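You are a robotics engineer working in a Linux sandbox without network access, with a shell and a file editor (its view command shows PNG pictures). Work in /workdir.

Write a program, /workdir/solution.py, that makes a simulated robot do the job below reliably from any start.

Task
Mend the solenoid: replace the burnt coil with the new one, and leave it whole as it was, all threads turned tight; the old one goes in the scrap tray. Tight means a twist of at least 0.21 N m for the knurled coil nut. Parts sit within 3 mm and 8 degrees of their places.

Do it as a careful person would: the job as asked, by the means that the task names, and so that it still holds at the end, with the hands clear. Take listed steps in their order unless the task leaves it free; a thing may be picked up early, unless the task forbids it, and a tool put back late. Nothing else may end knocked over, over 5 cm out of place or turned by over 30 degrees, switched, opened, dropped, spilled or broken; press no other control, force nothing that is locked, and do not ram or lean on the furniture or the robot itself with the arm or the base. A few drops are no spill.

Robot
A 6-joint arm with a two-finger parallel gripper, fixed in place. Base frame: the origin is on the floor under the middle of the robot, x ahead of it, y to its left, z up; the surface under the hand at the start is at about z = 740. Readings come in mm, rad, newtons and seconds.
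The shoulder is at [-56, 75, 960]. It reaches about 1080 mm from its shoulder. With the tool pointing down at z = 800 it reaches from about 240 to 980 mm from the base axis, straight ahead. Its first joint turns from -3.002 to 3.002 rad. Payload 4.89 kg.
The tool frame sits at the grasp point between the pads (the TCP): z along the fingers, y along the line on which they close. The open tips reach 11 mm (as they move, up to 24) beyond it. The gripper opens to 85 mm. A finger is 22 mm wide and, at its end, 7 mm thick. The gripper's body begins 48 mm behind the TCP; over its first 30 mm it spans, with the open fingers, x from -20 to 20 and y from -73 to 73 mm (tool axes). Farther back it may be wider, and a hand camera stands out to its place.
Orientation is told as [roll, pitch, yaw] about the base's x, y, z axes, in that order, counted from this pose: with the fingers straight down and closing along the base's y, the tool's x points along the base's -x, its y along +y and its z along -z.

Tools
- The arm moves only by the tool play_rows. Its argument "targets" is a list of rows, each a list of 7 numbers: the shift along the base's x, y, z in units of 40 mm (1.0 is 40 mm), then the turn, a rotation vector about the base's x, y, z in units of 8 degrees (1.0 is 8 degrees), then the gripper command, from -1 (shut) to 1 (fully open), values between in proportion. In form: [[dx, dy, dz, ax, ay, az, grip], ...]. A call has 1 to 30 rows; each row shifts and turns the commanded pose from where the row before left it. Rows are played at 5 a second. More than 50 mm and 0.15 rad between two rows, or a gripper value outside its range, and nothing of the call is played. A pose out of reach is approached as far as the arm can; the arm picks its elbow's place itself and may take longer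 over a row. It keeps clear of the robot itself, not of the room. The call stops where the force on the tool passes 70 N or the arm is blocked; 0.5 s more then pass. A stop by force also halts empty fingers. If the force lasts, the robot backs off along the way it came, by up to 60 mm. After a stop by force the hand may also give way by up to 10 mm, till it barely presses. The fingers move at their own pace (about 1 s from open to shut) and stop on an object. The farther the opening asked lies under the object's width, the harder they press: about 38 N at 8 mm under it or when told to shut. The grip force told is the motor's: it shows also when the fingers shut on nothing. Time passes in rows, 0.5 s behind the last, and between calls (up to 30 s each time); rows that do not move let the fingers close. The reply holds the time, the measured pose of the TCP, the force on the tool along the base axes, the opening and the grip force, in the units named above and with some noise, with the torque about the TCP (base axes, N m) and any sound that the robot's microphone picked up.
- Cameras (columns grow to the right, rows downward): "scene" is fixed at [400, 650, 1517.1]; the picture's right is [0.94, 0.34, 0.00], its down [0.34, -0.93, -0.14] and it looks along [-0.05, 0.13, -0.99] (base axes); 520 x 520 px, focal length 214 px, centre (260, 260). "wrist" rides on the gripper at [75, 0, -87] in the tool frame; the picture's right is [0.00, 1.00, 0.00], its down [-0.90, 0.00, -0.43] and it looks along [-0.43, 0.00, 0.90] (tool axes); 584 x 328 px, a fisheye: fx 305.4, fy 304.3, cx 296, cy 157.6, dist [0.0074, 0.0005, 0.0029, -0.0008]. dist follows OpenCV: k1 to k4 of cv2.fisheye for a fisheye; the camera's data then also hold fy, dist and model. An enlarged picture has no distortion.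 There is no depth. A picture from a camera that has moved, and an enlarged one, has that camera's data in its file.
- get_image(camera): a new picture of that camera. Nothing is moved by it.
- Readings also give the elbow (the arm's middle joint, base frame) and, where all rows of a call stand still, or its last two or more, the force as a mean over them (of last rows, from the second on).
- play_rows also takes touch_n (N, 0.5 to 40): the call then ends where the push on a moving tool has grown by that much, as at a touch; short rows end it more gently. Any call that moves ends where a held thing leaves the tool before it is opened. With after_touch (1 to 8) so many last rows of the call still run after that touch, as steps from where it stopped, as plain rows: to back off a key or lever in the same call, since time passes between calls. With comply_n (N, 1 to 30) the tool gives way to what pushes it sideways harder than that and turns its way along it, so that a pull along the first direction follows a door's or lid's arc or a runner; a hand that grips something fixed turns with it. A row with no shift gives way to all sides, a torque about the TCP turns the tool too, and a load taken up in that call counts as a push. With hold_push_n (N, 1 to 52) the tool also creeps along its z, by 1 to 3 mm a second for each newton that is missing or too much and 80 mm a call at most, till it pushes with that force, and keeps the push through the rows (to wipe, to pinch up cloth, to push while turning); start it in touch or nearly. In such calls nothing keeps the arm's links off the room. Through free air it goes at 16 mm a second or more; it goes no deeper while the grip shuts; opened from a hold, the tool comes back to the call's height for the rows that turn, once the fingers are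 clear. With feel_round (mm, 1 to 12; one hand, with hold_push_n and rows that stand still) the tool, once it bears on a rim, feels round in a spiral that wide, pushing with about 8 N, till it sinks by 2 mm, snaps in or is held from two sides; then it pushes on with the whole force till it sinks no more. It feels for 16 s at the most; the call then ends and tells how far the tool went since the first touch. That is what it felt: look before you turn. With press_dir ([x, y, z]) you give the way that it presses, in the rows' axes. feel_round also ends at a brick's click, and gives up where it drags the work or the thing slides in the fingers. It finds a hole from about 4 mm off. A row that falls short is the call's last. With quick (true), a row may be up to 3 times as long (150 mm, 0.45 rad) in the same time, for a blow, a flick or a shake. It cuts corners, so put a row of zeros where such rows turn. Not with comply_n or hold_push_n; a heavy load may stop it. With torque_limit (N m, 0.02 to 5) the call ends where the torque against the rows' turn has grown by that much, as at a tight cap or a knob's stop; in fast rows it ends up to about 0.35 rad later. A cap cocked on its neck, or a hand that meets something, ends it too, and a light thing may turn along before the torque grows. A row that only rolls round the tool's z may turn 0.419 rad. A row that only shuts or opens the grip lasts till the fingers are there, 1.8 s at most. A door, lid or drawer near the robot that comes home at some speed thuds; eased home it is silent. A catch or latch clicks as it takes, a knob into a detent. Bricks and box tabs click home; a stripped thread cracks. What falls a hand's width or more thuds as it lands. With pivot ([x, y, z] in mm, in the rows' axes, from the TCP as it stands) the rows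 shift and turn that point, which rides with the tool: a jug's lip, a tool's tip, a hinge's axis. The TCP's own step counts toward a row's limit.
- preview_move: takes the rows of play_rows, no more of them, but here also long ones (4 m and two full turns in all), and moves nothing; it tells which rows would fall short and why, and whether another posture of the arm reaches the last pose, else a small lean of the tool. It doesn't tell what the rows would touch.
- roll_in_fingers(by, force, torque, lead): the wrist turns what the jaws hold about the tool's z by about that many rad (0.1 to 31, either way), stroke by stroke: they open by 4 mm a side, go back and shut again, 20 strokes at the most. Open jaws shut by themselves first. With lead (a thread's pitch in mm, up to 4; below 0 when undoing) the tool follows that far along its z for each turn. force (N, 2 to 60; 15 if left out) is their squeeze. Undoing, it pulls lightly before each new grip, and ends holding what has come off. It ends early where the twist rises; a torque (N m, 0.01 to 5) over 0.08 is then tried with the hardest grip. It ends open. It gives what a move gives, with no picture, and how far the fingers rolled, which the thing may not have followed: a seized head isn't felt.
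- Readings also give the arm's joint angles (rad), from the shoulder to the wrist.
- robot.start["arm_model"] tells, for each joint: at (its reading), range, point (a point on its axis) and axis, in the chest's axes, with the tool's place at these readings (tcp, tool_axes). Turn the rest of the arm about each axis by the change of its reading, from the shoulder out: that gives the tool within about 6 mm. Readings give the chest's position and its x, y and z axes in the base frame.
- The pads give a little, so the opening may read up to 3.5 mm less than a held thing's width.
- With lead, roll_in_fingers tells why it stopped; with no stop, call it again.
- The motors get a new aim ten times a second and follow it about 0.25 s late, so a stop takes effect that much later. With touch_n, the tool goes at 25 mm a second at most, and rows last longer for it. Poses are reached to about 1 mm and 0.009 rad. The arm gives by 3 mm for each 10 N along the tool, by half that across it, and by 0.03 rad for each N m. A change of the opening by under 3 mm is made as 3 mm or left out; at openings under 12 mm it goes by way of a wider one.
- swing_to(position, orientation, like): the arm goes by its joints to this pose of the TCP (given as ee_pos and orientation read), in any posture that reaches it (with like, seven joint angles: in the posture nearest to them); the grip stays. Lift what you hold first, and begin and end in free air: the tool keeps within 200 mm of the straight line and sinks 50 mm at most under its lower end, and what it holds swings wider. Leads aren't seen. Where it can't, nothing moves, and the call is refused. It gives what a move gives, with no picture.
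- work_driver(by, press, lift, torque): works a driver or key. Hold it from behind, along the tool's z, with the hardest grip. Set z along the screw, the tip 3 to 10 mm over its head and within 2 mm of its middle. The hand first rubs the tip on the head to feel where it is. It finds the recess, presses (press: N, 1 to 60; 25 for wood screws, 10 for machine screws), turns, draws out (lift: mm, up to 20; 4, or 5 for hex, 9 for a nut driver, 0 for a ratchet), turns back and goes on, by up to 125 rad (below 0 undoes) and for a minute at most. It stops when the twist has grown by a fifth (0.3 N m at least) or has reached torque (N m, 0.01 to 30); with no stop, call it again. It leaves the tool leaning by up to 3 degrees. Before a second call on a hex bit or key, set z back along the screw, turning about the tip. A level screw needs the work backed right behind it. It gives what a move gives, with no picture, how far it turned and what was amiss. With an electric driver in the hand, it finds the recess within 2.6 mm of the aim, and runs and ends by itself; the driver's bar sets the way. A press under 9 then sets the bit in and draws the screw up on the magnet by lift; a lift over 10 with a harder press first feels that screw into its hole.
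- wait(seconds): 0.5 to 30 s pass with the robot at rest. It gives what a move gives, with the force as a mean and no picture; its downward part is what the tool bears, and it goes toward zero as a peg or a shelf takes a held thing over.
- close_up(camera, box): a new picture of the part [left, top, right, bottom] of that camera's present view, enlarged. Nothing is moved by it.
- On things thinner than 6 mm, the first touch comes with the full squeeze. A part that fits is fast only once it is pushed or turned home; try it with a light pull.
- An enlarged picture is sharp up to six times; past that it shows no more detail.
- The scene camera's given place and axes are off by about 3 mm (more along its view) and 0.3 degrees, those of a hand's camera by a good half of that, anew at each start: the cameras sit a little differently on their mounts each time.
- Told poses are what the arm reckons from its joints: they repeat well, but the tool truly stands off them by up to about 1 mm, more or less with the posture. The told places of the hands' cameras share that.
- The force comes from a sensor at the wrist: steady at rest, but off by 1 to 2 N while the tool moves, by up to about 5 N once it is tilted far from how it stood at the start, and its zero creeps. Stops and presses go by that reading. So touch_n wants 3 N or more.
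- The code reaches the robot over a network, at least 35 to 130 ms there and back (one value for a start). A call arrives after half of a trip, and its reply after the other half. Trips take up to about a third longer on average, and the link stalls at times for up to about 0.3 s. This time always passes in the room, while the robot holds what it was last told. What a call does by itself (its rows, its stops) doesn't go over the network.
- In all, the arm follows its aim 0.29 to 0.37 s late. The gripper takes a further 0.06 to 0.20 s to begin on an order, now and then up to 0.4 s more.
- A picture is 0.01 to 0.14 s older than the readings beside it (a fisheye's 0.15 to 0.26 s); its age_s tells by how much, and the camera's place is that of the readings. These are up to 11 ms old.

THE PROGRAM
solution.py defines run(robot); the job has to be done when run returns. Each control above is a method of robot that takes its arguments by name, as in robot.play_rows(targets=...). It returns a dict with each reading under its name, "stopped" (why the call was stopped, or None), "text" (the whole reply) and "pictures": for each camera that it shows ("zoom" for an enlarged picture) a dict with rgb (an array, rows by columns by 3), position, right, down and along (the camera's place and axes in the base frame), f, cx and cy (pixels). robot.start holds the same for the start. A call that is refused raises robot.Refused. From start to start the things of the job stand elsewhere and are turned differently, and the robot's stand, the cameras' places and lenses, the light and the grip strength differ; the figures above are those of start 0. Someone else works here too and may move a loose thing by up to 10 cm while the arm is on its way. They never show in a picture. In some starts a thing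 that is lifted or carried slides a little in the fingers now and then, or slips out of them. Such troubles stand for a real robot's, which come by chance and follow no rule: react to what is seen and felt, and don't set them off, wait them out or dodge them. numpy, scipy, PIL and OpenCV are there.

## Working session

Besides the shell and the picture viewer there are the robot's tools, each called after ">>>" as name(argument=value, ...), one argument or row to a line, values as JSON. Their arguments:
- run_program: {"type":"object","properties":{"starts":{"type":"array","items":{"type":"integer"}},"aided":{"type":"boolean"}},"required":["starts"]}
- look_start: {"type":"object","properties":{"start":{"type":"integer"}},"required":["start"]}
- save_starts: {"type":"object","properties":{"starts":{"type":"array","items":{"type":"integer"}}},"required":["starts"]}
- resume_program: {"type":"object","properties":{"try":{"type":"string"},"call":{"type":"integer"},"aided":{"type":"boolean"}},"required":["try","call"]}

Start 0 reads:
time_s: 0.0
ee_pos: [247.5, 536.8, 1139.7]
orientation: [0.0, 0.002, 0.002]
force: [-0.1, 0.1, -0.2]
ft_torque: [-0.01, -0.02, 0.0]
gripper_width: 85.2
grasp_force: 0.1
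joint angles: [0.997, 0.143, 0.0, 1.424, 1.567, 1.571, 0.995]
elbow: [87.1, 55.1, 1381.1]
chest position: [-0.0, -0.1, 960.0]
chest axes: [[1.0, 0.0, 0.0], [0.0, 1.0, 0.0], [0.0, 0.0, 1.0]]
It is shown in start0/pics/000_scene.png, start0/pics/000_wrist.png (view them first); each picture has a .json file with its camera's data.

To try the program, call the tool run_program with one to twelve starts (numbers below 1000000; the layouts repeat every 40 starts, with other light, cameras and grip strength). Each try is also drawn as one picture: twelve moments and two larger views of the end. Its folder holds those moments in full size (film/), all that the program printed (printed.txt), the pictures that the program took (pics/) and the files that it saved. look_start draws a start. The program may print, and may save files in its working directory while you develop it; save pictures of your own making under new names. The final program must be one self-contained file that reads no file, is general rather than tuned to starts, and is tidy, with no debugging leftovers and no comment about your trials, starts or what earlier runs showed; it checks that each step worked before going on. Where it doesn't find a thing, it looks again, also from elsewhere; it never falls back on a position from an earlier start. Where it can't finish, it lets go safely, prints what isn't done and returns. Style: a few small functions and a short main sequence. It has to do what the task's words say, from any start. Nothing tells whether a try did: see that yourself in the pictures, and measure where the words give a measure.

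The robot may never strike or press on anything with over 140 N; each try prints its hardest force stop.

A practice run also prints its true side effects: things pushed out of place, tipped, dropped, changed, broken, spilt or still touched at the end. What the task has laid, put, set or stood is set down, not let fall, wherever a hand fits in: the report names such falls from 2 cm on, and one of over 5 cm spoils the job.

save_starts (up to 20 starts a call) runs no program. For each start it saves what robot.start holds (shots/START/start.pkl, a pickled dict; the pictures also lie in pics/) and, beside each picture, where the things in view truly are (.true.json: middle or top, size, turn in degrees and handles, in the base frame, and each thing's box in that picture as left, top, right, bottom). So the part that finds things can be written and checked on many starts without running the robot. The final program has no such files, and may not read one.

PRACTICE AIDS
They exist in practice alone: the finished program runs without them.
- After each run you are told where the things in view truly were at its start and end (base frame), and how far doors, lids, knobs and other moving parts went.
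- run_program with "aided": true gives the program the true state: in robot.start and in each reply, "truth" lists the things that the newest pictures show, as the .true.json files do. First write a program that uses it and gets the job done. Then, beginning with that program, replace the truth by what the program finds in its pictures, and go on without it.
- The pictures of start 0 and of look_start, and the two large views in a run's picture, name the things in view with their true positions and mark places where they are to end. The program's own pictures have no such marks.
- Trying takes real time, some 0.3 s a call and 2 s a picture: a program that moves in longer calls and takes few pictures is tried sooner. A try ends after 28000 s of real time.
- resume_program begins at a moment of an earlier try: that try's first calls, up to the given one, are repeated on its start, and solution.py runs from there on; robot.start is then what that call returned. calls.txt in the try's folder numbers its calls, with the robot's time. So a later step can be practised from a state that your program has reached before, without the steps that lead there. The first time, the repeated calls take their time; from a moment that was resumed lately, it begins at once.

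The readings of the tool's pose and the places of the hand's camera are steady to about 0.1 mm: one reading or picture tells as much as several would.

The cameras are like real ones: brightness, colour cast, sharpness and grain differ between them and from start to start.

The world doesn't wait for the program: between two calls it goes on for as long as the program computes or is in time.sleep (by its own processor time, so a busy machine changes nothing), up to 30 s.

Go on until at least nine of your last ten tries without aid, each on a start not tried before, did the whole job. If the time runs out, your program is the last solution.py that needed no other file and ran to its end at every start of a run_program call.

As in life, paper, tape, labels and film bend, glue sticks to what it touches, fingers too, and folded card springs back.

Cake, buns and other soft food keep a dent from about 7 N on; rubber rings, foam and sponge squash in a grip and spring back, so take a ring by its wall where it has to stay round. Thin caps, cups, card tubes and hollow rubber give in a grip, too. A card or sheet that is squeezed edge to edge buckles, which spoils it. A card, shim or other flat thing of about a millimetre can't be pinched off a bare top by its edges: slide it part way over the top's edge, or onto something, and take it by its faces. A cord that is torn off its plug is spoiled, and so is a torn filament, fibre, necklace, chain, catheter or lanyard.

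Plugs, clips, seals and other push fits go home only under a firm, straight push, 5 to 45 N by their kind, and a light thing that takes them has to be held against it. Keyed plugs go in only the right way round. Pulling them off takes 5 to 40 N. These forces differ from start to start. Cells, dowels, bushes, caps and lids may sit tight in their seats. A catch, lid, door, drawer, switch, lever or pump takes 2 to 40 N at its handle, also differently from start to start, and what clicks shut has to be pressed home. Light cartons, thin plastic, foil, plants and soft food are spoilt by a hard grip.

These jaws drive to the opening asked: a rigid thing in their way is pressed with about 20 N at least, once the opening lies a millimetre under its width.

```bash
cd /workdir; ls -laR . | head -50; cat start0/pics/*.json; nproc; free -g; python3 -c "import cv2, scipy, numpy; print(cv2.__version__, scipy.__version__, numpy.__version__)"
```

```text
.:
total 16
drwxr-xr-x  4 agent agent 4096 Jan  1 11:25 .
drwxr-xr-x 22 root  root  4096 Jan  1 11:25 ..
drwxr-xr-x  2 agent agent 4096 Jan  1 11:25 pics
drwxr-xr-x  3 agent agent 4096 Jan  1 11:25 start0

./pics:
total 8
drwxr-xr-x 2 agent agent 4096 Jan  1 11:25 .
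drwxr-xr-x 4 agent agent 4096 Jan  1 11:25 ..

./start0:
total 12
drwxr-xr-x 3 agent agent 4096 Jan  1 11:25 .
drwxr-xr-x 4 agent agent 4096 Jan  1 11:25 ..
drwxr-xr-x 2 agent agent 4096 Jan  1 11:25 pics

./start0/pics:
total 648
drwxr-xr-x 2 agent agent   4096 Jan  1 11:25 .
drwxr-xr-x 3 agent agent   4096 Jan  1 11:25 ..
-rw-r--r-- 1 agent agent    195 Jan  1  1970 000_scene.json
-rw-r--r-- 1 agent agent 364104 Jan  1  1970 000_scene.png
-rw-r--r-- 1 agent agent    269 Jan  1  1970 000_wrist.json
-rw-r--r-- 1 agent agent 280855 Jan  1  1970 000_wrist.png
{"position": [400.0, 650.0, 1517.1], "right": [0.9408, 0.3391, 0.0], "down": [0.3358, -0.9318, -0.1377], "along": [-0.0467, 0.1295, -0.9905], "f": 213.9, "cx": 260.0, "cy": 260.0, "age_s": 0.103}{"position": [173.2, 535.8, 1227.1], "right": [-0.0003, 1.0, -0.0022], "down": [0.903, 0.0013, 0.4294], "along": [0.4294, -0.0019, -0.903], "f": 305.4, "cx": 296.0, "cy": 157.6, "fy": 304.3, "dist": [0.0074, 0.0005, 0.0029, -0.0008], "model": "fisheye", "age_s": 0.178}2
               total        used        free      shared  buff/cache   available
Mem:               3           0           3           0           0           3
Swap:              0           0           0
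4.12.0 1.16.1 2.3.5
```

View /workdir/start0/pics/000_scene.png

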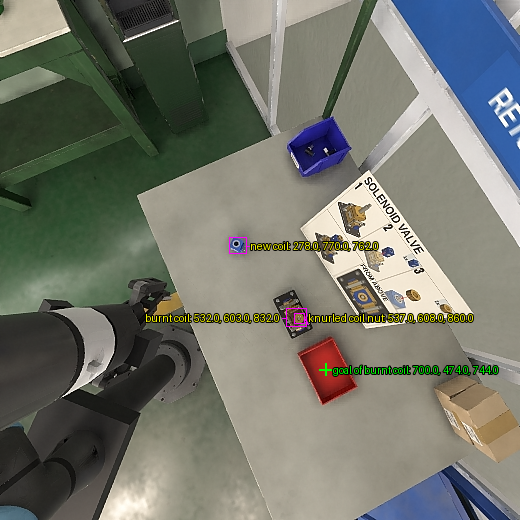

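View /workdir/start0/pics/000_wrist.png

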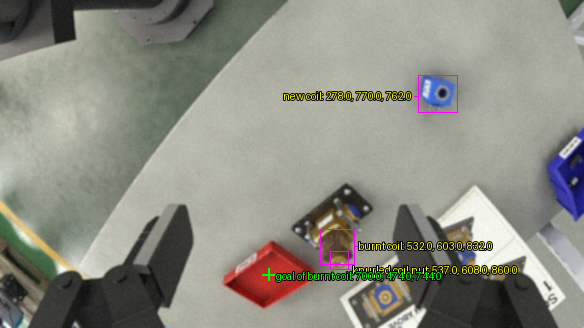

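>>> save_starts(
  starts=[0,1,2,3,4,5,6,7,8,9,10,11,12,13,14,15,16,17,18,19],
)

```text
shots/0: start.pkl, pics/000_scene.true.json, pics/000_wrist.true.json
shots/1: start.pkl, pics/000_scene.true.json, pics/000_wrist.true.json
shots/2: start.pkl, pics/000_scene.true.json, pics/000_wrist.true.json
shots/3: start.pkl, pics/000_scene.true.json, pics/000_wrist.true.json
shots/4: start.pkl, pics/000_scene.true.json, pics/000_wrist.true.json
shots/5: start.pkl, pics/000_scene.true.json, pics/000_wrist.true.json
shots/6: start.pkl, pics/000_scene.true.json, pics/000_wrist.true.json
shots/7: start.pkl, pics/000_scene.true.json, pics/000_wrist.true.json
shots/8: start.pkl, pics/000_scene.true.json, pics/000_wrist.true.json
shots/9: start.pkl, pics/000_scene.true.json, pics/000_wrist.true.json
shots/10: start.pkl, pics/000_scene.true.json, pics/000_wrist.true.json
shots/11: start.pkl, pics/000_scene.true.json, pics/000_wrist.true.json
shots/12: start.pkl, pics/000_scene.true.json, pics/000_wrist.true.json
shots/13: start.pkl, pics/000_scene.true.json, pics/000_wrist.true.json
shots/14: start.pkl, pics/000_scene.true.json, pics/000_wrist.true.json
shots/15: start.pkl, pics/000_scene.true.json, pics/000_wrist.true.json
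shots/16: start.pkl, pics/000_scene.true.json, pics/000_wrist.true.json
shots/17: start.pkl, pics/000_scene.true.json, pics/000_wrist.true.json
shots/18: start.pkl, pics/000_scene.true.json, pics/000_wrist.true.json
shots/19: start.pkl, pics/000_scene.true.json, pics/000_wrist.true.json
```

```bash
cd /workdir; ls shots/0 shots/0/pics; cat shots/0/pics/*.true.json; python3 -c "
import pickle
d=pickle.load(open('shots/0/start.pkl','rb'))
for k,v in d.items():
    if k=='pictures':
        for c,p in v.items():
            print(c,{a:(b if a!='rgb' else b.shape) for a,b in p.items()})
    else: print(k,repr(v))
"
```

```text
shots/0:
pics
start.pkl

shots/0/pics:
000_scene.json
000_scene.png
000_scene.true.json
000_wrist.json
000_wrist.png
000_wrist.true.json
{"time_s": 0.0, "things": [{"name": "new coil", "centre": [278.0, 770.0, 762.0], "size": [40.0, 53.0, 44.0], "yaw": 86.0, "tilt": 0, "foot_top_z": [740.0, 784.0], "box": [229, 237, 246, 253]}, {"name": "knurled coil nut", "centre": [537.0, 608.0, 860.0], "size": [28.0, 28.0, 13.0], "yaw": -45.0, "tilt": 0, "foot_top_z": [854.0, 867.0], "box": [294, 313, 304, 323]}, {"name": "burnt coil", "centre": [532.0, 603.0, 832.0], "size": [40.0, 53.0, 44.0], "yaw": -45.0, "tilt": 0, "foot_top_z": [810.0, 854.0], "box": [286, 308, 306, 326]}, {"name": "scrap tray", "top": [700.0, 474.0, 744.0], "size": [160.0, 120.0], "yaw": -45.0}]}{"time_s": 0.0, "things": [{"name": "new coil", "centre": [278.0, 770.0, 762.0], "size": [40.0, 53.0, 44.0], "yaw": 86.0, "tilt": 0, "foot_top_z": [740.0, 784.0], "box": [418, 75, 457, 112]}, {"name": "knurled coil nut", "centre": [537.0, 608.0, 860.0], "size": [28.0, 28.0, 13.0], "yaw": -45.0, "tilt": 0, "foot_top_z": [854.0, 867.0], "box": [330, 251, 348, 269]}, {"name": "burnt coil", "centre": [532.0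, 603.0, 832.0], "size": [40.0, 53.0, 44.0], "yaw": -45.0, "tilt": 0, "foot_top_z": [810.0, 854.0], "box": [320, 229, 354, 264]}, {"name": "scrap tray", "top": [700.0, 474.0, 744.0], "size": [160.0, 120.0], "yaw": -45.0}]}stopped None
text 'time_s: 0.0\nee_pos: [247.5, 536.8, 1139.7]\norientation: [0.0, 0.002, 0.002]\nforce: [-0.1, 0.1, -0.2]\nft_torque: [-0.01, -0.02, 0.0]\ngripper_width: 85.2\ngrasp_force: 0.1\njoint angles: [0.997, 0.143, 0.0, 1.424, 1.567, 1.571, 0.995]\nelbow: [87.1, 55.1, 1381.1]\nchest position: [-0.0, -0.1, 960.0]\nchest axes: [[1.0, 0.0, 0.0], [0.0, 1.0, 0.0], [0.0, 0.0, 1.0]]'
time_s 0.0
ee_pos [247.5, 536.8, 1139.7]
orientation [0.0, 0.002, 0.002]
force [-0.1, 0.1, -0.2]
ft_torque [-0.01, -0.02, 0.0]
gripper_width 85.2
grasp_force 0.1
joint angles [0.997, 0.143, 0.0, 1.424, 1.567, 1.571, 0.995]
elbow [87.1, 55.1, 1381.1]
chest position [-0.0, -0.1, 960.0]
chest axes [[1.0, 0.0, 0.0], [0.0, 1.0, 0.0], [0.0, 0.0, 1.0]]
scene {'position': array([ 400. ,  650. , 1517.1]), 'right': array([0.9408, 0.3391, 0.    ]), 'down': array([ 0.3358, -0.9318, -0.1377]), 'along': array([-0.0467,  0.1295, -0.9905]), 'f': 213.9, 'cx': 260.0, 'cy': 260.0, 'age_s': 0.103, 'rgb': (520, 520, 3)}
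wrist {'position': array([ 173.2,  535.8, 1227.1]), 'right': array([-3.0e-04,  1.0e+00, -2.2e-03]), 'down': array([0.903 , 0.0013, 0.4294]), 'along': array([ 0.4294, -0.0019, -0.903 ]), 'f': 305.4, 'cx': 296.0, 'cy': 157.6, 'fy': 304.3, 'dist': array([ 0.0074,  0.0005,  0.0029, -0.0008]), 'model': 'fisheye', 'age_s': 0.178, 'rgb': (328, 584, 3)}
arm_model {'at': [0.99658, 0.14329, 0.0, 1.42471, 1.56678, 1.57027, 0.99519], 'range': [[-2.96706, 2.96706], [-1.65806, 1.95477], [0.0, 0.0], [0.03491, 2.86234], [-1.15192, 4.76475], [-2.96706, 2.96706], [-3.05433, 3.05433]], 'point': [[60.0, 0.0, 0.0], [-55.9, 75.0, 0.0], [-55.9, 75.0, 0.0], [87.1, 54.8, 420.6], [300.0, 383.9, 421.8], [193.4, 452.9, 421.8], [247.6, 536.8, 321.7]], 'axis': [[0.0, 0.0, 1.0], [-0.8396, 0.5432, 0.0], [0.0, 0.0, 0.0], [-0.8396, 0.5432, 0.0], [0.8396, -0.5432, 0.0], [-0.5432, -0.8396, 0.0011], [-0.0011, -0.0006, -1.0]], 'slides': [False, False, False, False, False, False, False], 'tcp': [247.4, 536.7, 179.6], 'tool_axes': [[-1.0, -0.0013, 0.0011], [-0.0013, 1.0, -0.0006], [-0.0011, -0.0006, -1.0]]}
```

```bash
cd /workdir; mkdir -p v; python3 -c "
import pickle,cv2,numpy as np
for g in range(2):
  ims=[]
  for s in range(g*10,g*10+10):
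    d=pickle.load(open(f'shots/{s}/start.pkl','rb'))
    im=d['pictures']['scene']['rgb'][:,:,::-1].copy()
    print(s,im.shape,d['ee_pos'],d['orientation'],d['pictures']['scene']['position'],d['pictures']['scene']['f'])
    im=cv2.resize(im,(480,480))
    cv2.putText(im,str(s),(5,25),0,1,(0,255,255),2)
    ims.append(im)
  ims+= [ims[0]*0]*2
  cv2.imwrite(f'v/sc{g}.png',np.vstack([np.hstack(ims[i*4:i*4+4]) for i in range(3)]))
"
```

```text
0 (520, 520, 3) [247.5, 536.8, 1139.7] [0.0, 0.002, 0.002] [ 400.   650.  1517.1] 213.9
1 (520, 520, 3) [37.7, 443.4, 1089.5] [0.0, 0.0, 0.0] [ 220.  -650.  1517.1] 201.6
2 (520, 520, 3) [402.9, 390.4, 1129.8] [0.002, 0.0, -0.002] [  50. -500. 1357.] 196.8
3 (520, 520, 3) [203.9, 431.6, 1099.2] [0.0, 0.0, 0.0] [  50.  650. 1517.] 195.0
4 (520, 520, 3) [468.7, 219.4, 1139.1] [0.0, 0.0, 0.0] [ 220.   650.  1517.1] 221.2
5 (520, 520, 3) [176.9, 409.3, 1073.8] [0.0, 0.002, 0.0] [ 400.  -500.  1357.1] 196.9
6 (520, 520, 3) [35.9, 430.0, 1133.2] [0.001, 0.0, -0.002] [ 220. -650. 1357.] 208.9
7 (520, 520, 3) [530.9, 12.6, 1144.9] [0.0, 0.0, 0.0] [ 220.   500.  1517.1] 210.7
8 (520, 520, 3) [276.8, 546.0, 1097.5] [0.0, 0.0, 0.0] [  50. -500. 1357.] 218.9
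9 (520, 520, 3) [522.1, 205.9, 1047.9] [0.0, -0.002, 0.0] [  50.  -500.  1357.1] 264.1
10 (520, 520, 3) [107.2, 447.4, 1122.0] [0.0, 0.0, 0.0] [  50.  -500.  1357.1] 218.5
11 (520, 520, 3) [187.4, 606.5, 1053.0] [0.0, 0.0, 0.0] [ 400.   500.  1517.1] 245.1
12 (520, 520, 3) [153.3, 471.9, 1093.4] [0.0, -0.001, 0.002] [  50. -500. 1357.] 244.0
13 (520, 520, 3) [524.3, 198.1, 1153.3] [0.0, 0.0, 0.0] [ 220. -500. 1357.] 211.5
14 (520, 520, 3) [332.2, 413.7, 1126.4] [0.0, 0.0, 0.0] [  50.   650.  1517.1] 222.9
15 (520, 520, 3) [559.3, 37.3, 1105.1] [0.0, 0.0, 0.0] [ 220.  650. 1357.] 203.9
16 (520, 520, 3) [600.7, 32.2, 1154.3] [0.0, 0.001, -0.002] [  50.   500.  1357.1] 239.9
17 (520, 520, 3) [138.7, 543.0, 1154.2] [-0.002, 0.0, 0.0] [  50.  -650.  1357.1] 205.3
18 (520, 520, 3) [563.8, 253.2, 1058.1] [0.002, -0.002, 0.002] [ 400.   650.  1517.1] 217.7
19 (520, 520, 3) [389.9, 240.1, 1070.0] [0.0, -0.002, 0.0] [  50.   650.  1517.1] 214.5
```

View /workdir/v/sc0.png

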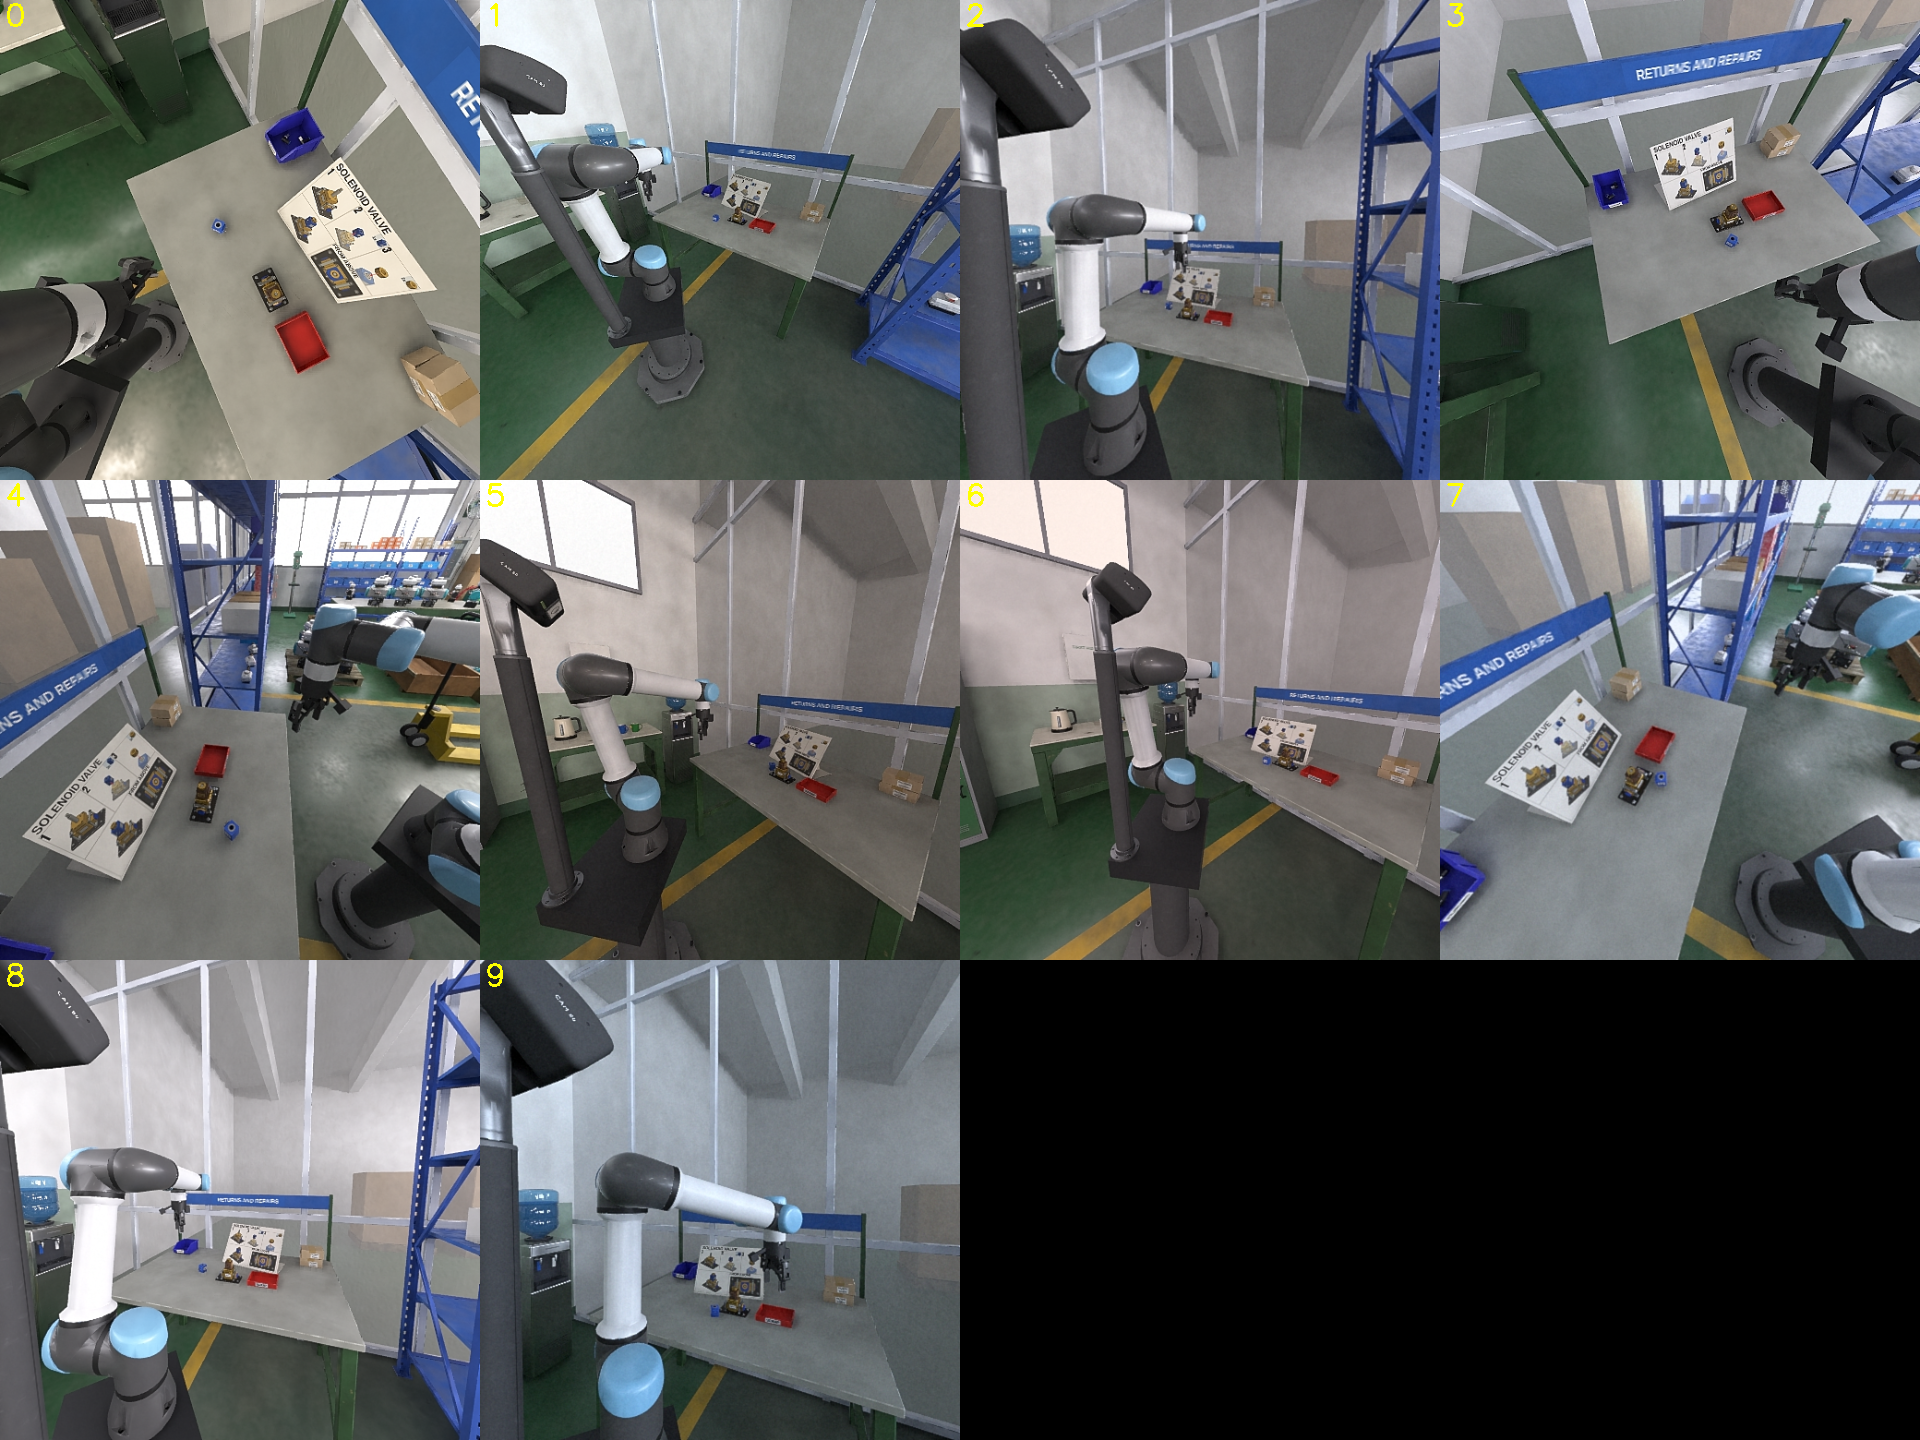

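View /workdir/v/sc1.png

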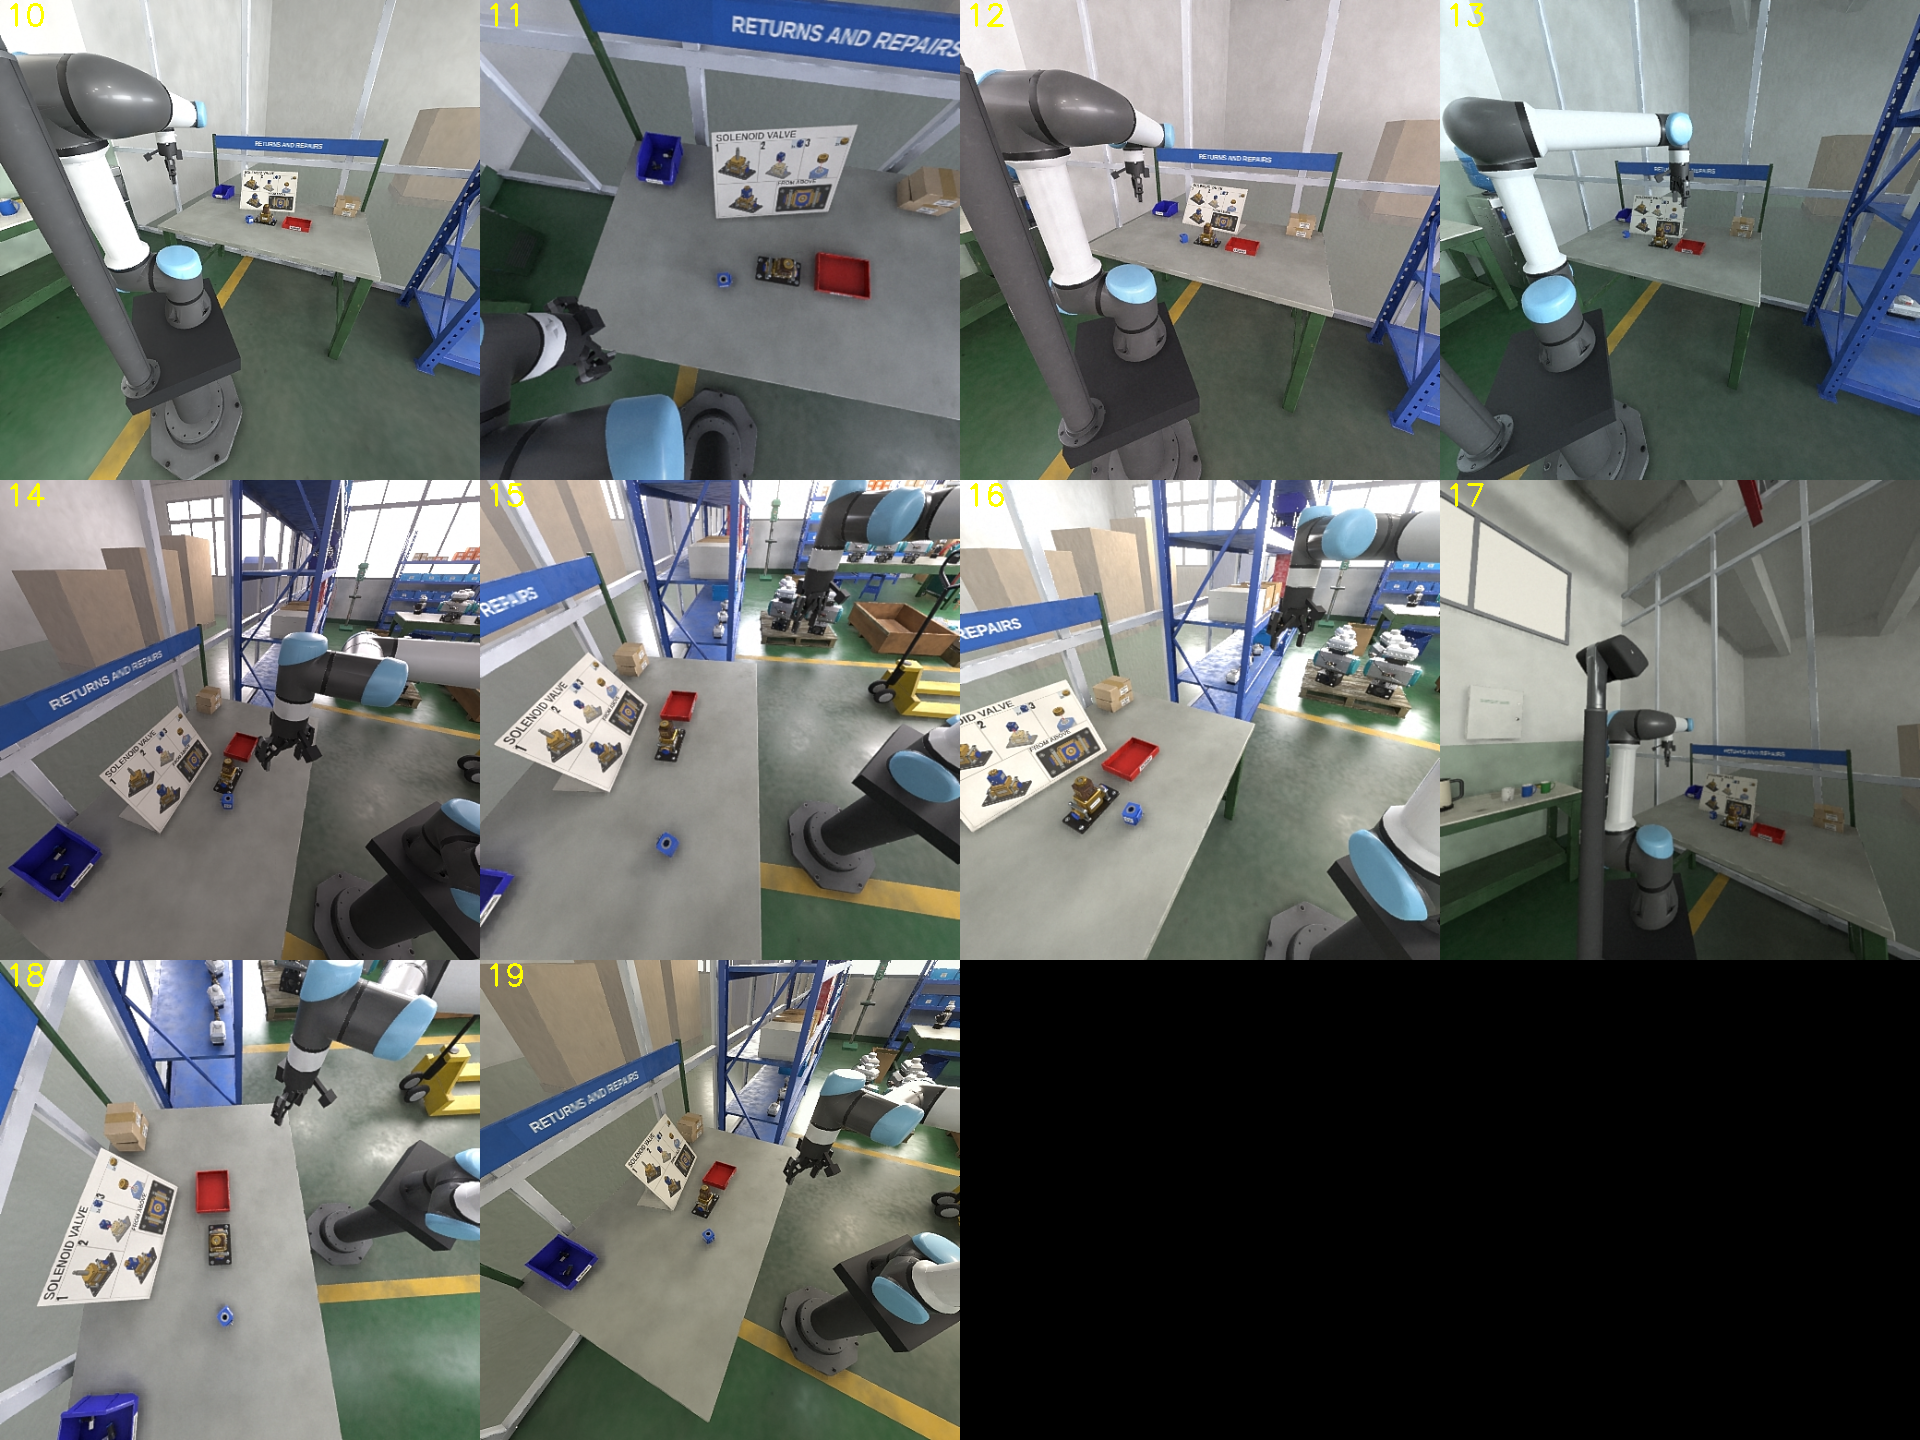

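```bash
cd /workdir; python3 -c "
import json
for s in range(20):
    a=json.load(open(f'shots/{s}/pics/000_scene.true.json'))['things']
    b=json.load(open(f'shots/{s}/pics/000_wrist.true.json'))['things']
    print(s,len(a),len(b))
    seen={}
    for t in a+b: seen[t['name']]=t
    for t in seen.values(): print('   ',{k:v for k,v in t.items() if k!='box'})
"
```

```text
0 4 4
    {'name': 'new coil', 'centre': [278.0, 770.0, 762.0], 'size': [40.0, 53.0, 44.0], 'yaw': 86.0, 'tilt': 0, 'foot_top_z': [740.0, 784.0]}
    {'name': 'knurled coil nut', 'centre': [537.0, 608.0, 860.0], 'size': [28.0, 28.0, 13.0], 'yaw': -45.0, 'tilt': 0, 'foot_top_z': [854.0, 867.0]}
    {'name': 'burnt coil', 'centre': [532.0, 603.0, 832.0], 'size': [40.0, 53.0, 44.0], 'yaw': -45.0, 'tilt': 0, 'foot_top_z': [810.0, 854.0]}
    {'name': 'scrap tray', 'top': [700.0, 474.0, 744.0], 'size': [160.0, 120.0], 'yaw': -45.0}
1 3 3
    {'name': 'new coil', 'centre': [478.0, 689.0, 762.0], 'size': [40.0, 53.0, 44.0], 'yaw': 47.0, 'tilt': 0, 'foot_top_z': [740.0, 784.0]}
    {'name': 'burnt coil', 'centre': [638.0, 638.0, 832.0], 'size': [40.0, 53.0, 44.0], 'yaw': -45.0, 'tilt': 0, 'foot_top_z': [810.0, 854.0]}
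    {'name': 'scrap tray', 'top': [806.0, 509.0, 744.0], 'size': [160.0, 120.0], 'yaw': -45.0}
2 4 4
    {'name': 'new coil', 'centre': [456.0, 783.0, 762.0], 'size': [40.0, 53.0, 44.0], 'yaw': -56.0, 'tilt': 0, 'foot_top_z': [740.0, 784.0]}
    {'name': 'knurled coil nut', 'centre': [537.0, 608.0, 860.0], 'size': [28.0, 28.0, 13.0], 'yaw': -45.0, 'tilt': 0, 'foot_top_z': [854.0, 867.0]}
    {'name': 'burnt coil', 'centre': [532.0, 603.0, 832.0], 'size': [40.0, 53.0, 44.0], 'yaw': -45.0, 'tilt': 0, 'foot_top_z': [810.0, 854.0]}
    {'name': 'scrap tray', 'top': [700.0, 474.0, 744.0], 'size': [160.0, 120.0], 'yaw': -45.0}
3 4 4
    {'name': 'new coil', 'centre': [468.0, 583.0, 762.0], 'size': [40.0, 53.0, 44.0], 'yaw': -8.0, 'tilt': 0, 'foot_top_z': [740.0, 784.0]}
    {'name': 'knurled coil nut', 'centre': [573.0, 643.0, 860.0], 'size': [28.0, 28.0, 13.0], 'yaw': -45.0, 'tilt': 0, 'foot_top_z': [854.0, 867.0]}
    {'name': 'burnt coil', 'centre': [567.0, 638.0, 832.0], 'size': [40.0, 53.0, 44.0], 'yaw': -45.0, 'tilt': 0, 'foot_top_z': [810.0, 854.0]}
    {'name': 'scrap tray', 'top': [735.0, 509.0, 744.0], 'size': [160.0, 120.0], 'yaw': -45.0}
4 4 4
    {'name': 'new coil', 'centre': [496.0, 484.0, 762.0], 'size': [40.0, 53.0, 44.0], 'yaw': 101.0, 'tilt': 0, 'foot_top_z': [740.0, 784.0]}
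    {'name': 'knurled coil nut', 'centre': [643.0, 502.0, 860.0], 'size': [28.0, 28.0, 13.0], 'yaw': -45.0, 'tilt': 0, 'foot_top_z': [854.0, 867.0]}
    {'name': 'burnt coil', 'centre': [638.0, 497.0, 832.0], 'size': [40.0, 53.0, 44.0], 'yaw': -45.0, 'tilt': 0, 'foot_top_z': [810.0, 854.0]}
    {'name': 'scrap tray', 'top': [806.0, 368.0, 744.0], 'size': [160.0, 120.0], 'yaw': -45.0}
5 3 3
    {'name': 'new coil', 'centre': [593.0, 760.0, 762.0], 'size': [40.0, 53.0, 44.0], 'yaw': -171.0, 'tilt': 0, 'foot_top_z': [740.0, 784.0]}
    {'name': 'burnt coil', 'centre': [638.0, 638.0, 832.0], 'size': [40.0, 53.0, 44.0], 'yaw': -45.0, 'tilt': 0, 'foot_top_z': [810.0, 854.0]}
    {'name': 'scrap tray', 'top': [806.0, 509.0, 744.0], 'size': [160.0, 120.0], 'yaw': -45.0}
6 3 3
    {'name': 'new coil', 'centre': [521.0, 668.0, 762.0], 'size': [40.0, 53.0, 44.0], 'yaw': -134.0, 'tilt': 0, 'foot_top_z': [740.0, 784.0]}
    {'name': 'burnt coil', 'centre': [638.0, 638.0, 832.0], 'size': [40.0, 53.0, 44.0], 'yaw': -45.0, 'tilt': 0, 'foot_top_z': [810.0, 854.0]}
    {'name': 'scrap tray', 'top': [806.0, 509.0, 744.0], 'size': [160.0, 120.0], 'yaw': -45.0}
7 4 4
    {'name': 'new coil', 'centre': [587.0, 442.0, 762.0], 'size': [40.0, 53.0, 44.0], 'yaw': 161.0, 'tilt': 0, 'foot_top_z': [740.0, 784.0]}
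    {'name': 'knurled coil nut', 'centre': [608.0, 538.0, 860.0], 'size': [28.0, 28.0, 13.0], 'yaw': -45.0, 'tilt': 0, 'foot_top_z': [854.0, 867.0]}
    {'name': 'burnt coil', 'centre': [603.0, 532.0, 832.0], 'size': [40.0, 53.0, 44.0], 'yaw': -45.0, 'tilt': 0, 'foot_top_z': [810.0, 854.0]}
    {'name': 'scrap tray', 'top': [771.0, 403.0, 744.0], 'size': [160.0, 120.0], 'yaw': -45.0}
8 4 4
    {'name': 'new coil', 'centre': [460.0, 749.0, 762.0], 'size': [40.0, 53.0, 44.0], 'yaw': -63.0, 'tilt': 0, 'foot_top_z': [740.0, 784.0]}
    {'name': 'knurled coil nut', 'centre': [573.0, 573.0, 860.0], 'size': [28.0, 28.0, 13.0], 'yaw': -45.0, 'tilt': 0, 'foot_top_z': [854.0, 867.0]}
    {'name': 'burnt coil', 'centre': [567.0, 567.0, 832.0], 'size': [40.0, 53.0, 44.0], 'yaw': -45.0, 'tilt': 0, 'foot_top_z': [810.0, 854.0]}
    {'name': 'scrap tray', 'top': [735.0, 438.0, 744.0], 'size': [160.0, 120.0], 'yaw': -45.0}
9 4 4
    {'name': 'new coil', 'centre': [462.0, 634.0, 762.0], 'size': [40.0, 53.0, 44.0], 'yaw': -14.0, 'tilt': 0, 'foot_top_z': [740.0, 784.0]}
    {'name': 'knurled coil nut', 'centre': [573.0, 643.0, 860.0], 'size': [28.0, 28.0, 13.0], 'yaw': -45.0, 'tilt': 0, 'foot_top_z': [854.0, 867.0]}
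    {'name': 'burnt coil', 'centre': [567.0, 638.0, 832.0], 'size': [40.0, 53.0, 44.0], 'yaw': -45.0, 'tilt': 0, 'foot_top_z': [810.0, 854.0]}
    {'name': 'scrap tray', 'top': [735.0, 509.0, 744.0], 'size': [160.0, 120.0], 'yaw': -45.0}
10 3 3
    {'name': 'new coil', 'centre': [565.0, 640.0, 762.0], 'size': [40.0, 53.0, 44.0], 'yaw': -85.0, 'tilt': 0, 'foot_top_z': [740.0, 784.0]}
    {'name': 'burnt coil', 'centre': [674.0, 603.0, 832.0], 'size': [40.0, 53.0, 44.0], 'yaw': -45.0, 'tilt': 0, 'foot_top_z': [810.0, 854.0]}
    {'name': 'scrap tray', 'top': [841.0, 474.0, 744.0], 'size': [160.0, 120.0], 'yaw': -45.0}
11 4 4
    {'name': 'new coil', 'centre': [476.0, 580.0, 762.0], 'size': [40.0, 53.0, 44.0], 'yaw': 60.0, 'tilt': 0, 'foot_top_z': [740.0, 784.0]}
    {'name': 'knurled coil nut', 'centre': [643.0, 502.0, 860.0], 'size': [28.0, 28.0, 13.0], 'yaw': -45.0, 'tilt': 0, 'foot_top_z': [854.0, 867.0]}
    {'name': 'burnt coil', 'centre': [638.0, 497.0, 832.0], 'size': [40.0, 53.0, 44.0], 'yaw': -45.0, 'tilt': 0, 'foot_top_z': [810.0, 854.0]}
    {'name': 'scrap tray', 'top': [806.0, 368.0, 744.0], 'size': [160.0, 120.0], 'yaw': -45.0}
12 4 4
    {'name': 'new coil', 'centre': [410.0, 687.0, 762.0], 'size': [40.0, 53.0, 44.0], 'yaw': -172.0, 'tilt': 0, 'foot_top_z': [740.0, 784.0]}
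    {'name': 'knurled coil nut', 'centre': [537.0, 608.0, 860.0], 'size': [28.0, 28.0, 13.0], 'yaw': -45.0, 'tilt': 0, 'foot_top_z': [854.0, 867.0]}
    {'name': 'burnt coil', 'centre': [532.0, 603.0, 832.0], 'size': [40.0, 53.0, 44.0], 'yaw': -45.0, 'tilt': 0, 'foot_top_z': [810.0, 854.0]}
    {'name': 'scrap tray', 'top': [700.0, 474.0, 744.0], 'size': [160.0, 120.0], 'yaw': -45.0}
13 4 4
    {'name': 'new coil', 'centre': [378.0, 883.0, 762.0], 'size': [40.0, 53.0, 44.0], 'yaw': -151.0, 'tilt': 0, 'foot_top_z': [740.0, 784.0]}
    {'name': 'knurled coil nut', 'centre': [573.0, 643.0, 860.0], 'size': [28.0, 28.0, 13.0], 'yaw': -45.0, 'tilt': 0, 'foot_top_z': [854.0, 867.0]}
    {'name': 'burnt coil', 'centre': [567.0, 638.0, 832.0], 'size': [40.0, 53.0, 44.0], 'yaw': -45.0, 'tilt': 0, 'foot_top_z': [810.0, 854.0]}
    {'name': 'scrap tray', 'top': [735.0, 509.0, 744.0], 'size': [160.0, 120.0], 'yaw': -45.0}
14 4 4
    {'name': 'new coil', 'centre': [499.0, 518.0, 762.0], 'size': [40.0, 53.0, 44.0], 'yaw': 155.0, 'tilt': 0, 'foot_top_z': [740.0, 784.0]}
    {'name': 'knurled coil nut', 'centre': [608.0, 467.0, 860.0], 'size': [28.0, 28.0, 13.0], 'yaw': -45.0, 'tilt': 0, 'foot_top_z': [854.0, 867.0]}
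    {'name': 'burnt coil', 'centre': [603.0, 461.0, 832.0], 'size': [40.0, 53.0, 44.0], 'yaw': -45.0, 'tilt': 0, 'foot_top_z': [810.0, 854.0]}
    {'name': 'scrap tray', 'top': [771.0, 332.0, 744.0], 'size': [160.0, 120.0], 'yaw': -45.0}
15 4 4
    {'name': 'new coil', 'centre': [386.0, 706.0, 762.0], 'size': [40.0, 53.0, 44.0], 'yaw': 116.0, 'tilt': 0, 'foot_top_z': [740.0, 784.0]}
    {'name': 'knurled coil nut', 'centre': [679.0, 537.0, 860.0], 'size': [28.0, 28.0, 13.0], 'yaw': -45.0, 'tilt': 0, 'foot_top_z': [854.0, 867.0]}
    {'name': 'burnt coil', 'centre': [674.0, 532.0, 832.0], 'size': [40.0, 53.0, 44.0], 'yaw': -45.0, 'tilt': 0, 'foot_top_z': [810.0, 854.0]}
    {'name': 'scrap tray', 'top': [841.0, 403.0, 744.0], 'size': [160.0, 120.0], 'yaw': -45.0}
16 4 4
    {'name': 'new coil', 'centre': [455.0, 558.0, 762.0], 'size': [40.0, 53.0, 44.0], 'yaw': -34.0, 'tilt': 0, 'foot_top_z': [740.0, 784.0]}
    {'name': 'knurled coil nut', 'centre': [537.0, 679.0, 860.0], 'size': [28.0, 28.0, 13.0], 'yaw': -45.0, 'tilt': 0, 'foot_top_z': [854.0, 867.0]}
    {'name': 'burnt coil', 'centre': [532.0, 674.0, 832.0], 'size': [40.0, 53.0, 44.0], 'yaw': -45.0, 'tilt': 0, 'foot_top_z': [810.0, 854.0]}
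    {'name': 'scrap tray', 'top': [700.0, 544.0, 744.0], 'size': [160.0, 120.0], 'yaw': -45.0}
17 4 4
    {'name': 'new coil', 'centre': [487.0, 699.0, 762.0], 'size': [40.0, 53.0, 44.0], 'yaw': 28.0, 'tilt': 0, 'foot_top_z': [740.0, 784.0]}
    {'name': 'knurled coil nut', 'centre': [573.0, 573.0, 860.0], 'size': [28.0, 28.0, 13.0], 'yaw': -45.0, 'tilt': 0, 'foot_top_z': [854.0, 867.0]}
    {'name': 'burnt coil', 'centre': [567.0, 567.0, 832.0], 'size': [40.0, 53.0, 44.0], 'yaw': -45.0, 'tilt': 0, 'foot_top_z': [810.0, 854.0]}
    {'name': 'scrap tray', 'top': [735.0, 438.0, 744.0], 'size': [160.0, 120.0], 'yaw': -45.0}
18 5 5
    {'name': 'new coil', 'centre': [319.0, 802.0, 762.0], 'size': [40.0, 53.0, 44.0], 'yaw': -99.0, 'tilt': 0, 'foot_top_z': [740.0, 784.0]}
    {'name': 'knurled coil nut', 'centre': [502.0, 643.0, 860.0], 'size': [28.0, 28.0, 13.0], 'yaw': -45.0, 'tilt': 0, 'foot_top_z': [854.0, 867.0]}
    {'name': 'burnt coil', 'centre': [497.0, 638.0, 832.0], 'size': [40.0, 53.0, 44.0], 'yaw': -45.0, 'tilt': 0, 'foot_top_z': [810.0, 854.0]}
    {'name': 'scrap tray', 'centre': [665.0, 509.0, 755.0], 'size': [170.0, 130.0, 30.0], 'yaw': -45.0, 'tilt': 0, 'foot_top_z': [740.0, 770.0]}
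19 4 4
    {'name': 'new coil', 'centre': [452.0, 547.0, 762.0], 'size': [40.0, 53.0, 44.0], 'yaw': -71.0, 'tilt': 0, 'foot_top_z': [740.0, 784.0]}
    {'name': 'knurled coil nut', 'centre': [643.0, 502.0, 860.0], 'size': [28.0, 28.0, 13.0], 'yaw': -45.0, 'tilt': 0, 'foot_top_z': [854.0, 867.0]}
    {'name': 'burnt coil', 'centre': [638.0, 497.0, 832.0], 'size': [40.0, 53.0, 44.0], 'yaw': -45.0, 'tilt': 0, 'foot_top_z': [810.0, 854.0]}
    {'name': 'scrap tray', 'top': [806.0, 368.0, 744.0], 'size': [160.0, 120.0], 'yaw': -45.0}
```

```bash
cd /workdir; cat > lib0.py <<'EOF'
import numpy as np, cv2, pickle
from scipy.spatial.transform import Rotation as Rot
R0 = np.diag([-1.0, 1.0, -1.0])
class Arm:
    def __init__(s, robot):
        s.robot = robot; s.last = robot.start; s.grip = 1.0; s.n = 0
    @property
    def pos(s): return np.array(s.last['ee_pos'], float)
    @property
    def rot(s): return Rot.from_euler('xyz', s.last['orientation'])
    def call(s, name, **kw):
        s.last = getattr(s.robot, name)(**kw)
        t = s.last['text'].replace('\n', ' | ')
        import re
        t = re.sub(r'\| (elbow|chest)[^|]*', '', t)
        print(name, {k: v for k, v in kw.items() if k != 'targets'}, '->', t, 'STOP', s.last['stopped'], list(s.last.get('pictures', {})))
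        return s.last
    def go(s, pos, rpy=None, step=40, still=0, grip=None, **kw):
        if grip is not None: s.grip = grip
        d = np.array(pos, float) - s.pos
        rv = np.zeros(3) if rpy is None else (Rot.from_euler('xyz', rpy) * s.rot.inv()).as_rotvec()
        n = int(max(1, np.ceil(np.linalg.norm(d) / step), np.ceil(np.linalg.norm(rv) / 0.14)))
        row = list(d / n / 40) + list(np.degrees(rv) / n / 8) + [s.grip]
        rows = [row] * n + [[0] * 6 + [s.grip]] * still
        while rows:
            s.call('play_rows', targets=rows[:30], **kw); rows = rows[30:]
        return s.last
    def snap(s, name, cam='wrist', box=None):
        r = s.robot.get_image(camera=cam) if box is None else s.robot.close_up(camera=cam, box=box)
        p = list(r['pictures'].values())[0] if box is None else r['pictures']['zoom']
        cv2.imwrite(f'x_{name}.png', p['rgb'][:, :, ::-1])
        pickle.dump(p, open(f'x_{name}.pkl', 'wb'))
        print(name, list(r['pictures']), {k: (v.shape if k == 'rgb' else v) for k, v in p.items()})
        return p
def truth(r, name):
    for t in r['truth'] if isinstance(r['truth'], list) else r['truth']['things']:
        if t['name'] == name: return t
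EOF
cat lib0.py > solution.py; cat >> solution.py <<'EOF'
def run(robot):
    a = Arm(robot)
    print(robot.start['truth'])
    nut = np.array(truth(robot.start, 'knurled coil nut')['centre'])
    new = np.array(truth(robot.start, 'new coil')['centre'])
    y = np.radians(45); u = np.array([np.cos(y), np.sin(y), 0])
    a.go(nut - 60 * u + [0, 0, 150], [0, 0, y])
    a.snap('a')
    R = Rot.from_euler('z', y) * Rot.from_euler('y', -0.5)
    a.go(nut - 60 * u + [0, 0, 150], R.as_euler('xyz'))
    a.snap('sheet')
    a.snap('sheetz', box=[120, 20, 470, 320])
    a.go(nut + [0, 0, 50], [0, 0, y])
    a.snap('b'); a.snap('bz', box=[216, 80, 376, 240])
    a.go(nut - 70*u + [0, 0, 0], (Rot.from_euler('z', y) * Rot.from_euler('y', -0.6)).as_euler('xyz'))
    a.snap('b2'); a.snap('b2z', box=[176, 40, 416, 280])
    a.go(nut - 70*u + [0, 0, 80], [0,0,y])
    a.go(nut + [0, 0, 50], [0, 0, y + np.pi / 2])
    a.snap('c'); a.snap('cz', box=[216, 80, 376, 240])
    a.go(nut + [0, 0, 50], [0, 0, y - np.pi / 2])
    a.snap('d'); a.snap('dz', box=[216, 80, 376, 240])
    a.go(new + [0, 0, 150], [0, 0, y])
    a.go(new + [0, 0, 70], [0, 0, y])
    a.snap('e'); a.snap('ez', box=[216, 80, 376, 240])
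    a.go(new + [0, 0, 70], [0, 0, y+np.pi/2])
    a.snap('f'); a.snap('fz', box=[216, 80, 376, 240])
    a.go(new + [0, 0, 70], [0, 0, y+np.pi])
    a.snap('g'); a.snap('gz', box=[216, 80, 376, 240])
    print(a.last.get('truth'))
EOF
```

```text
(no output)
```

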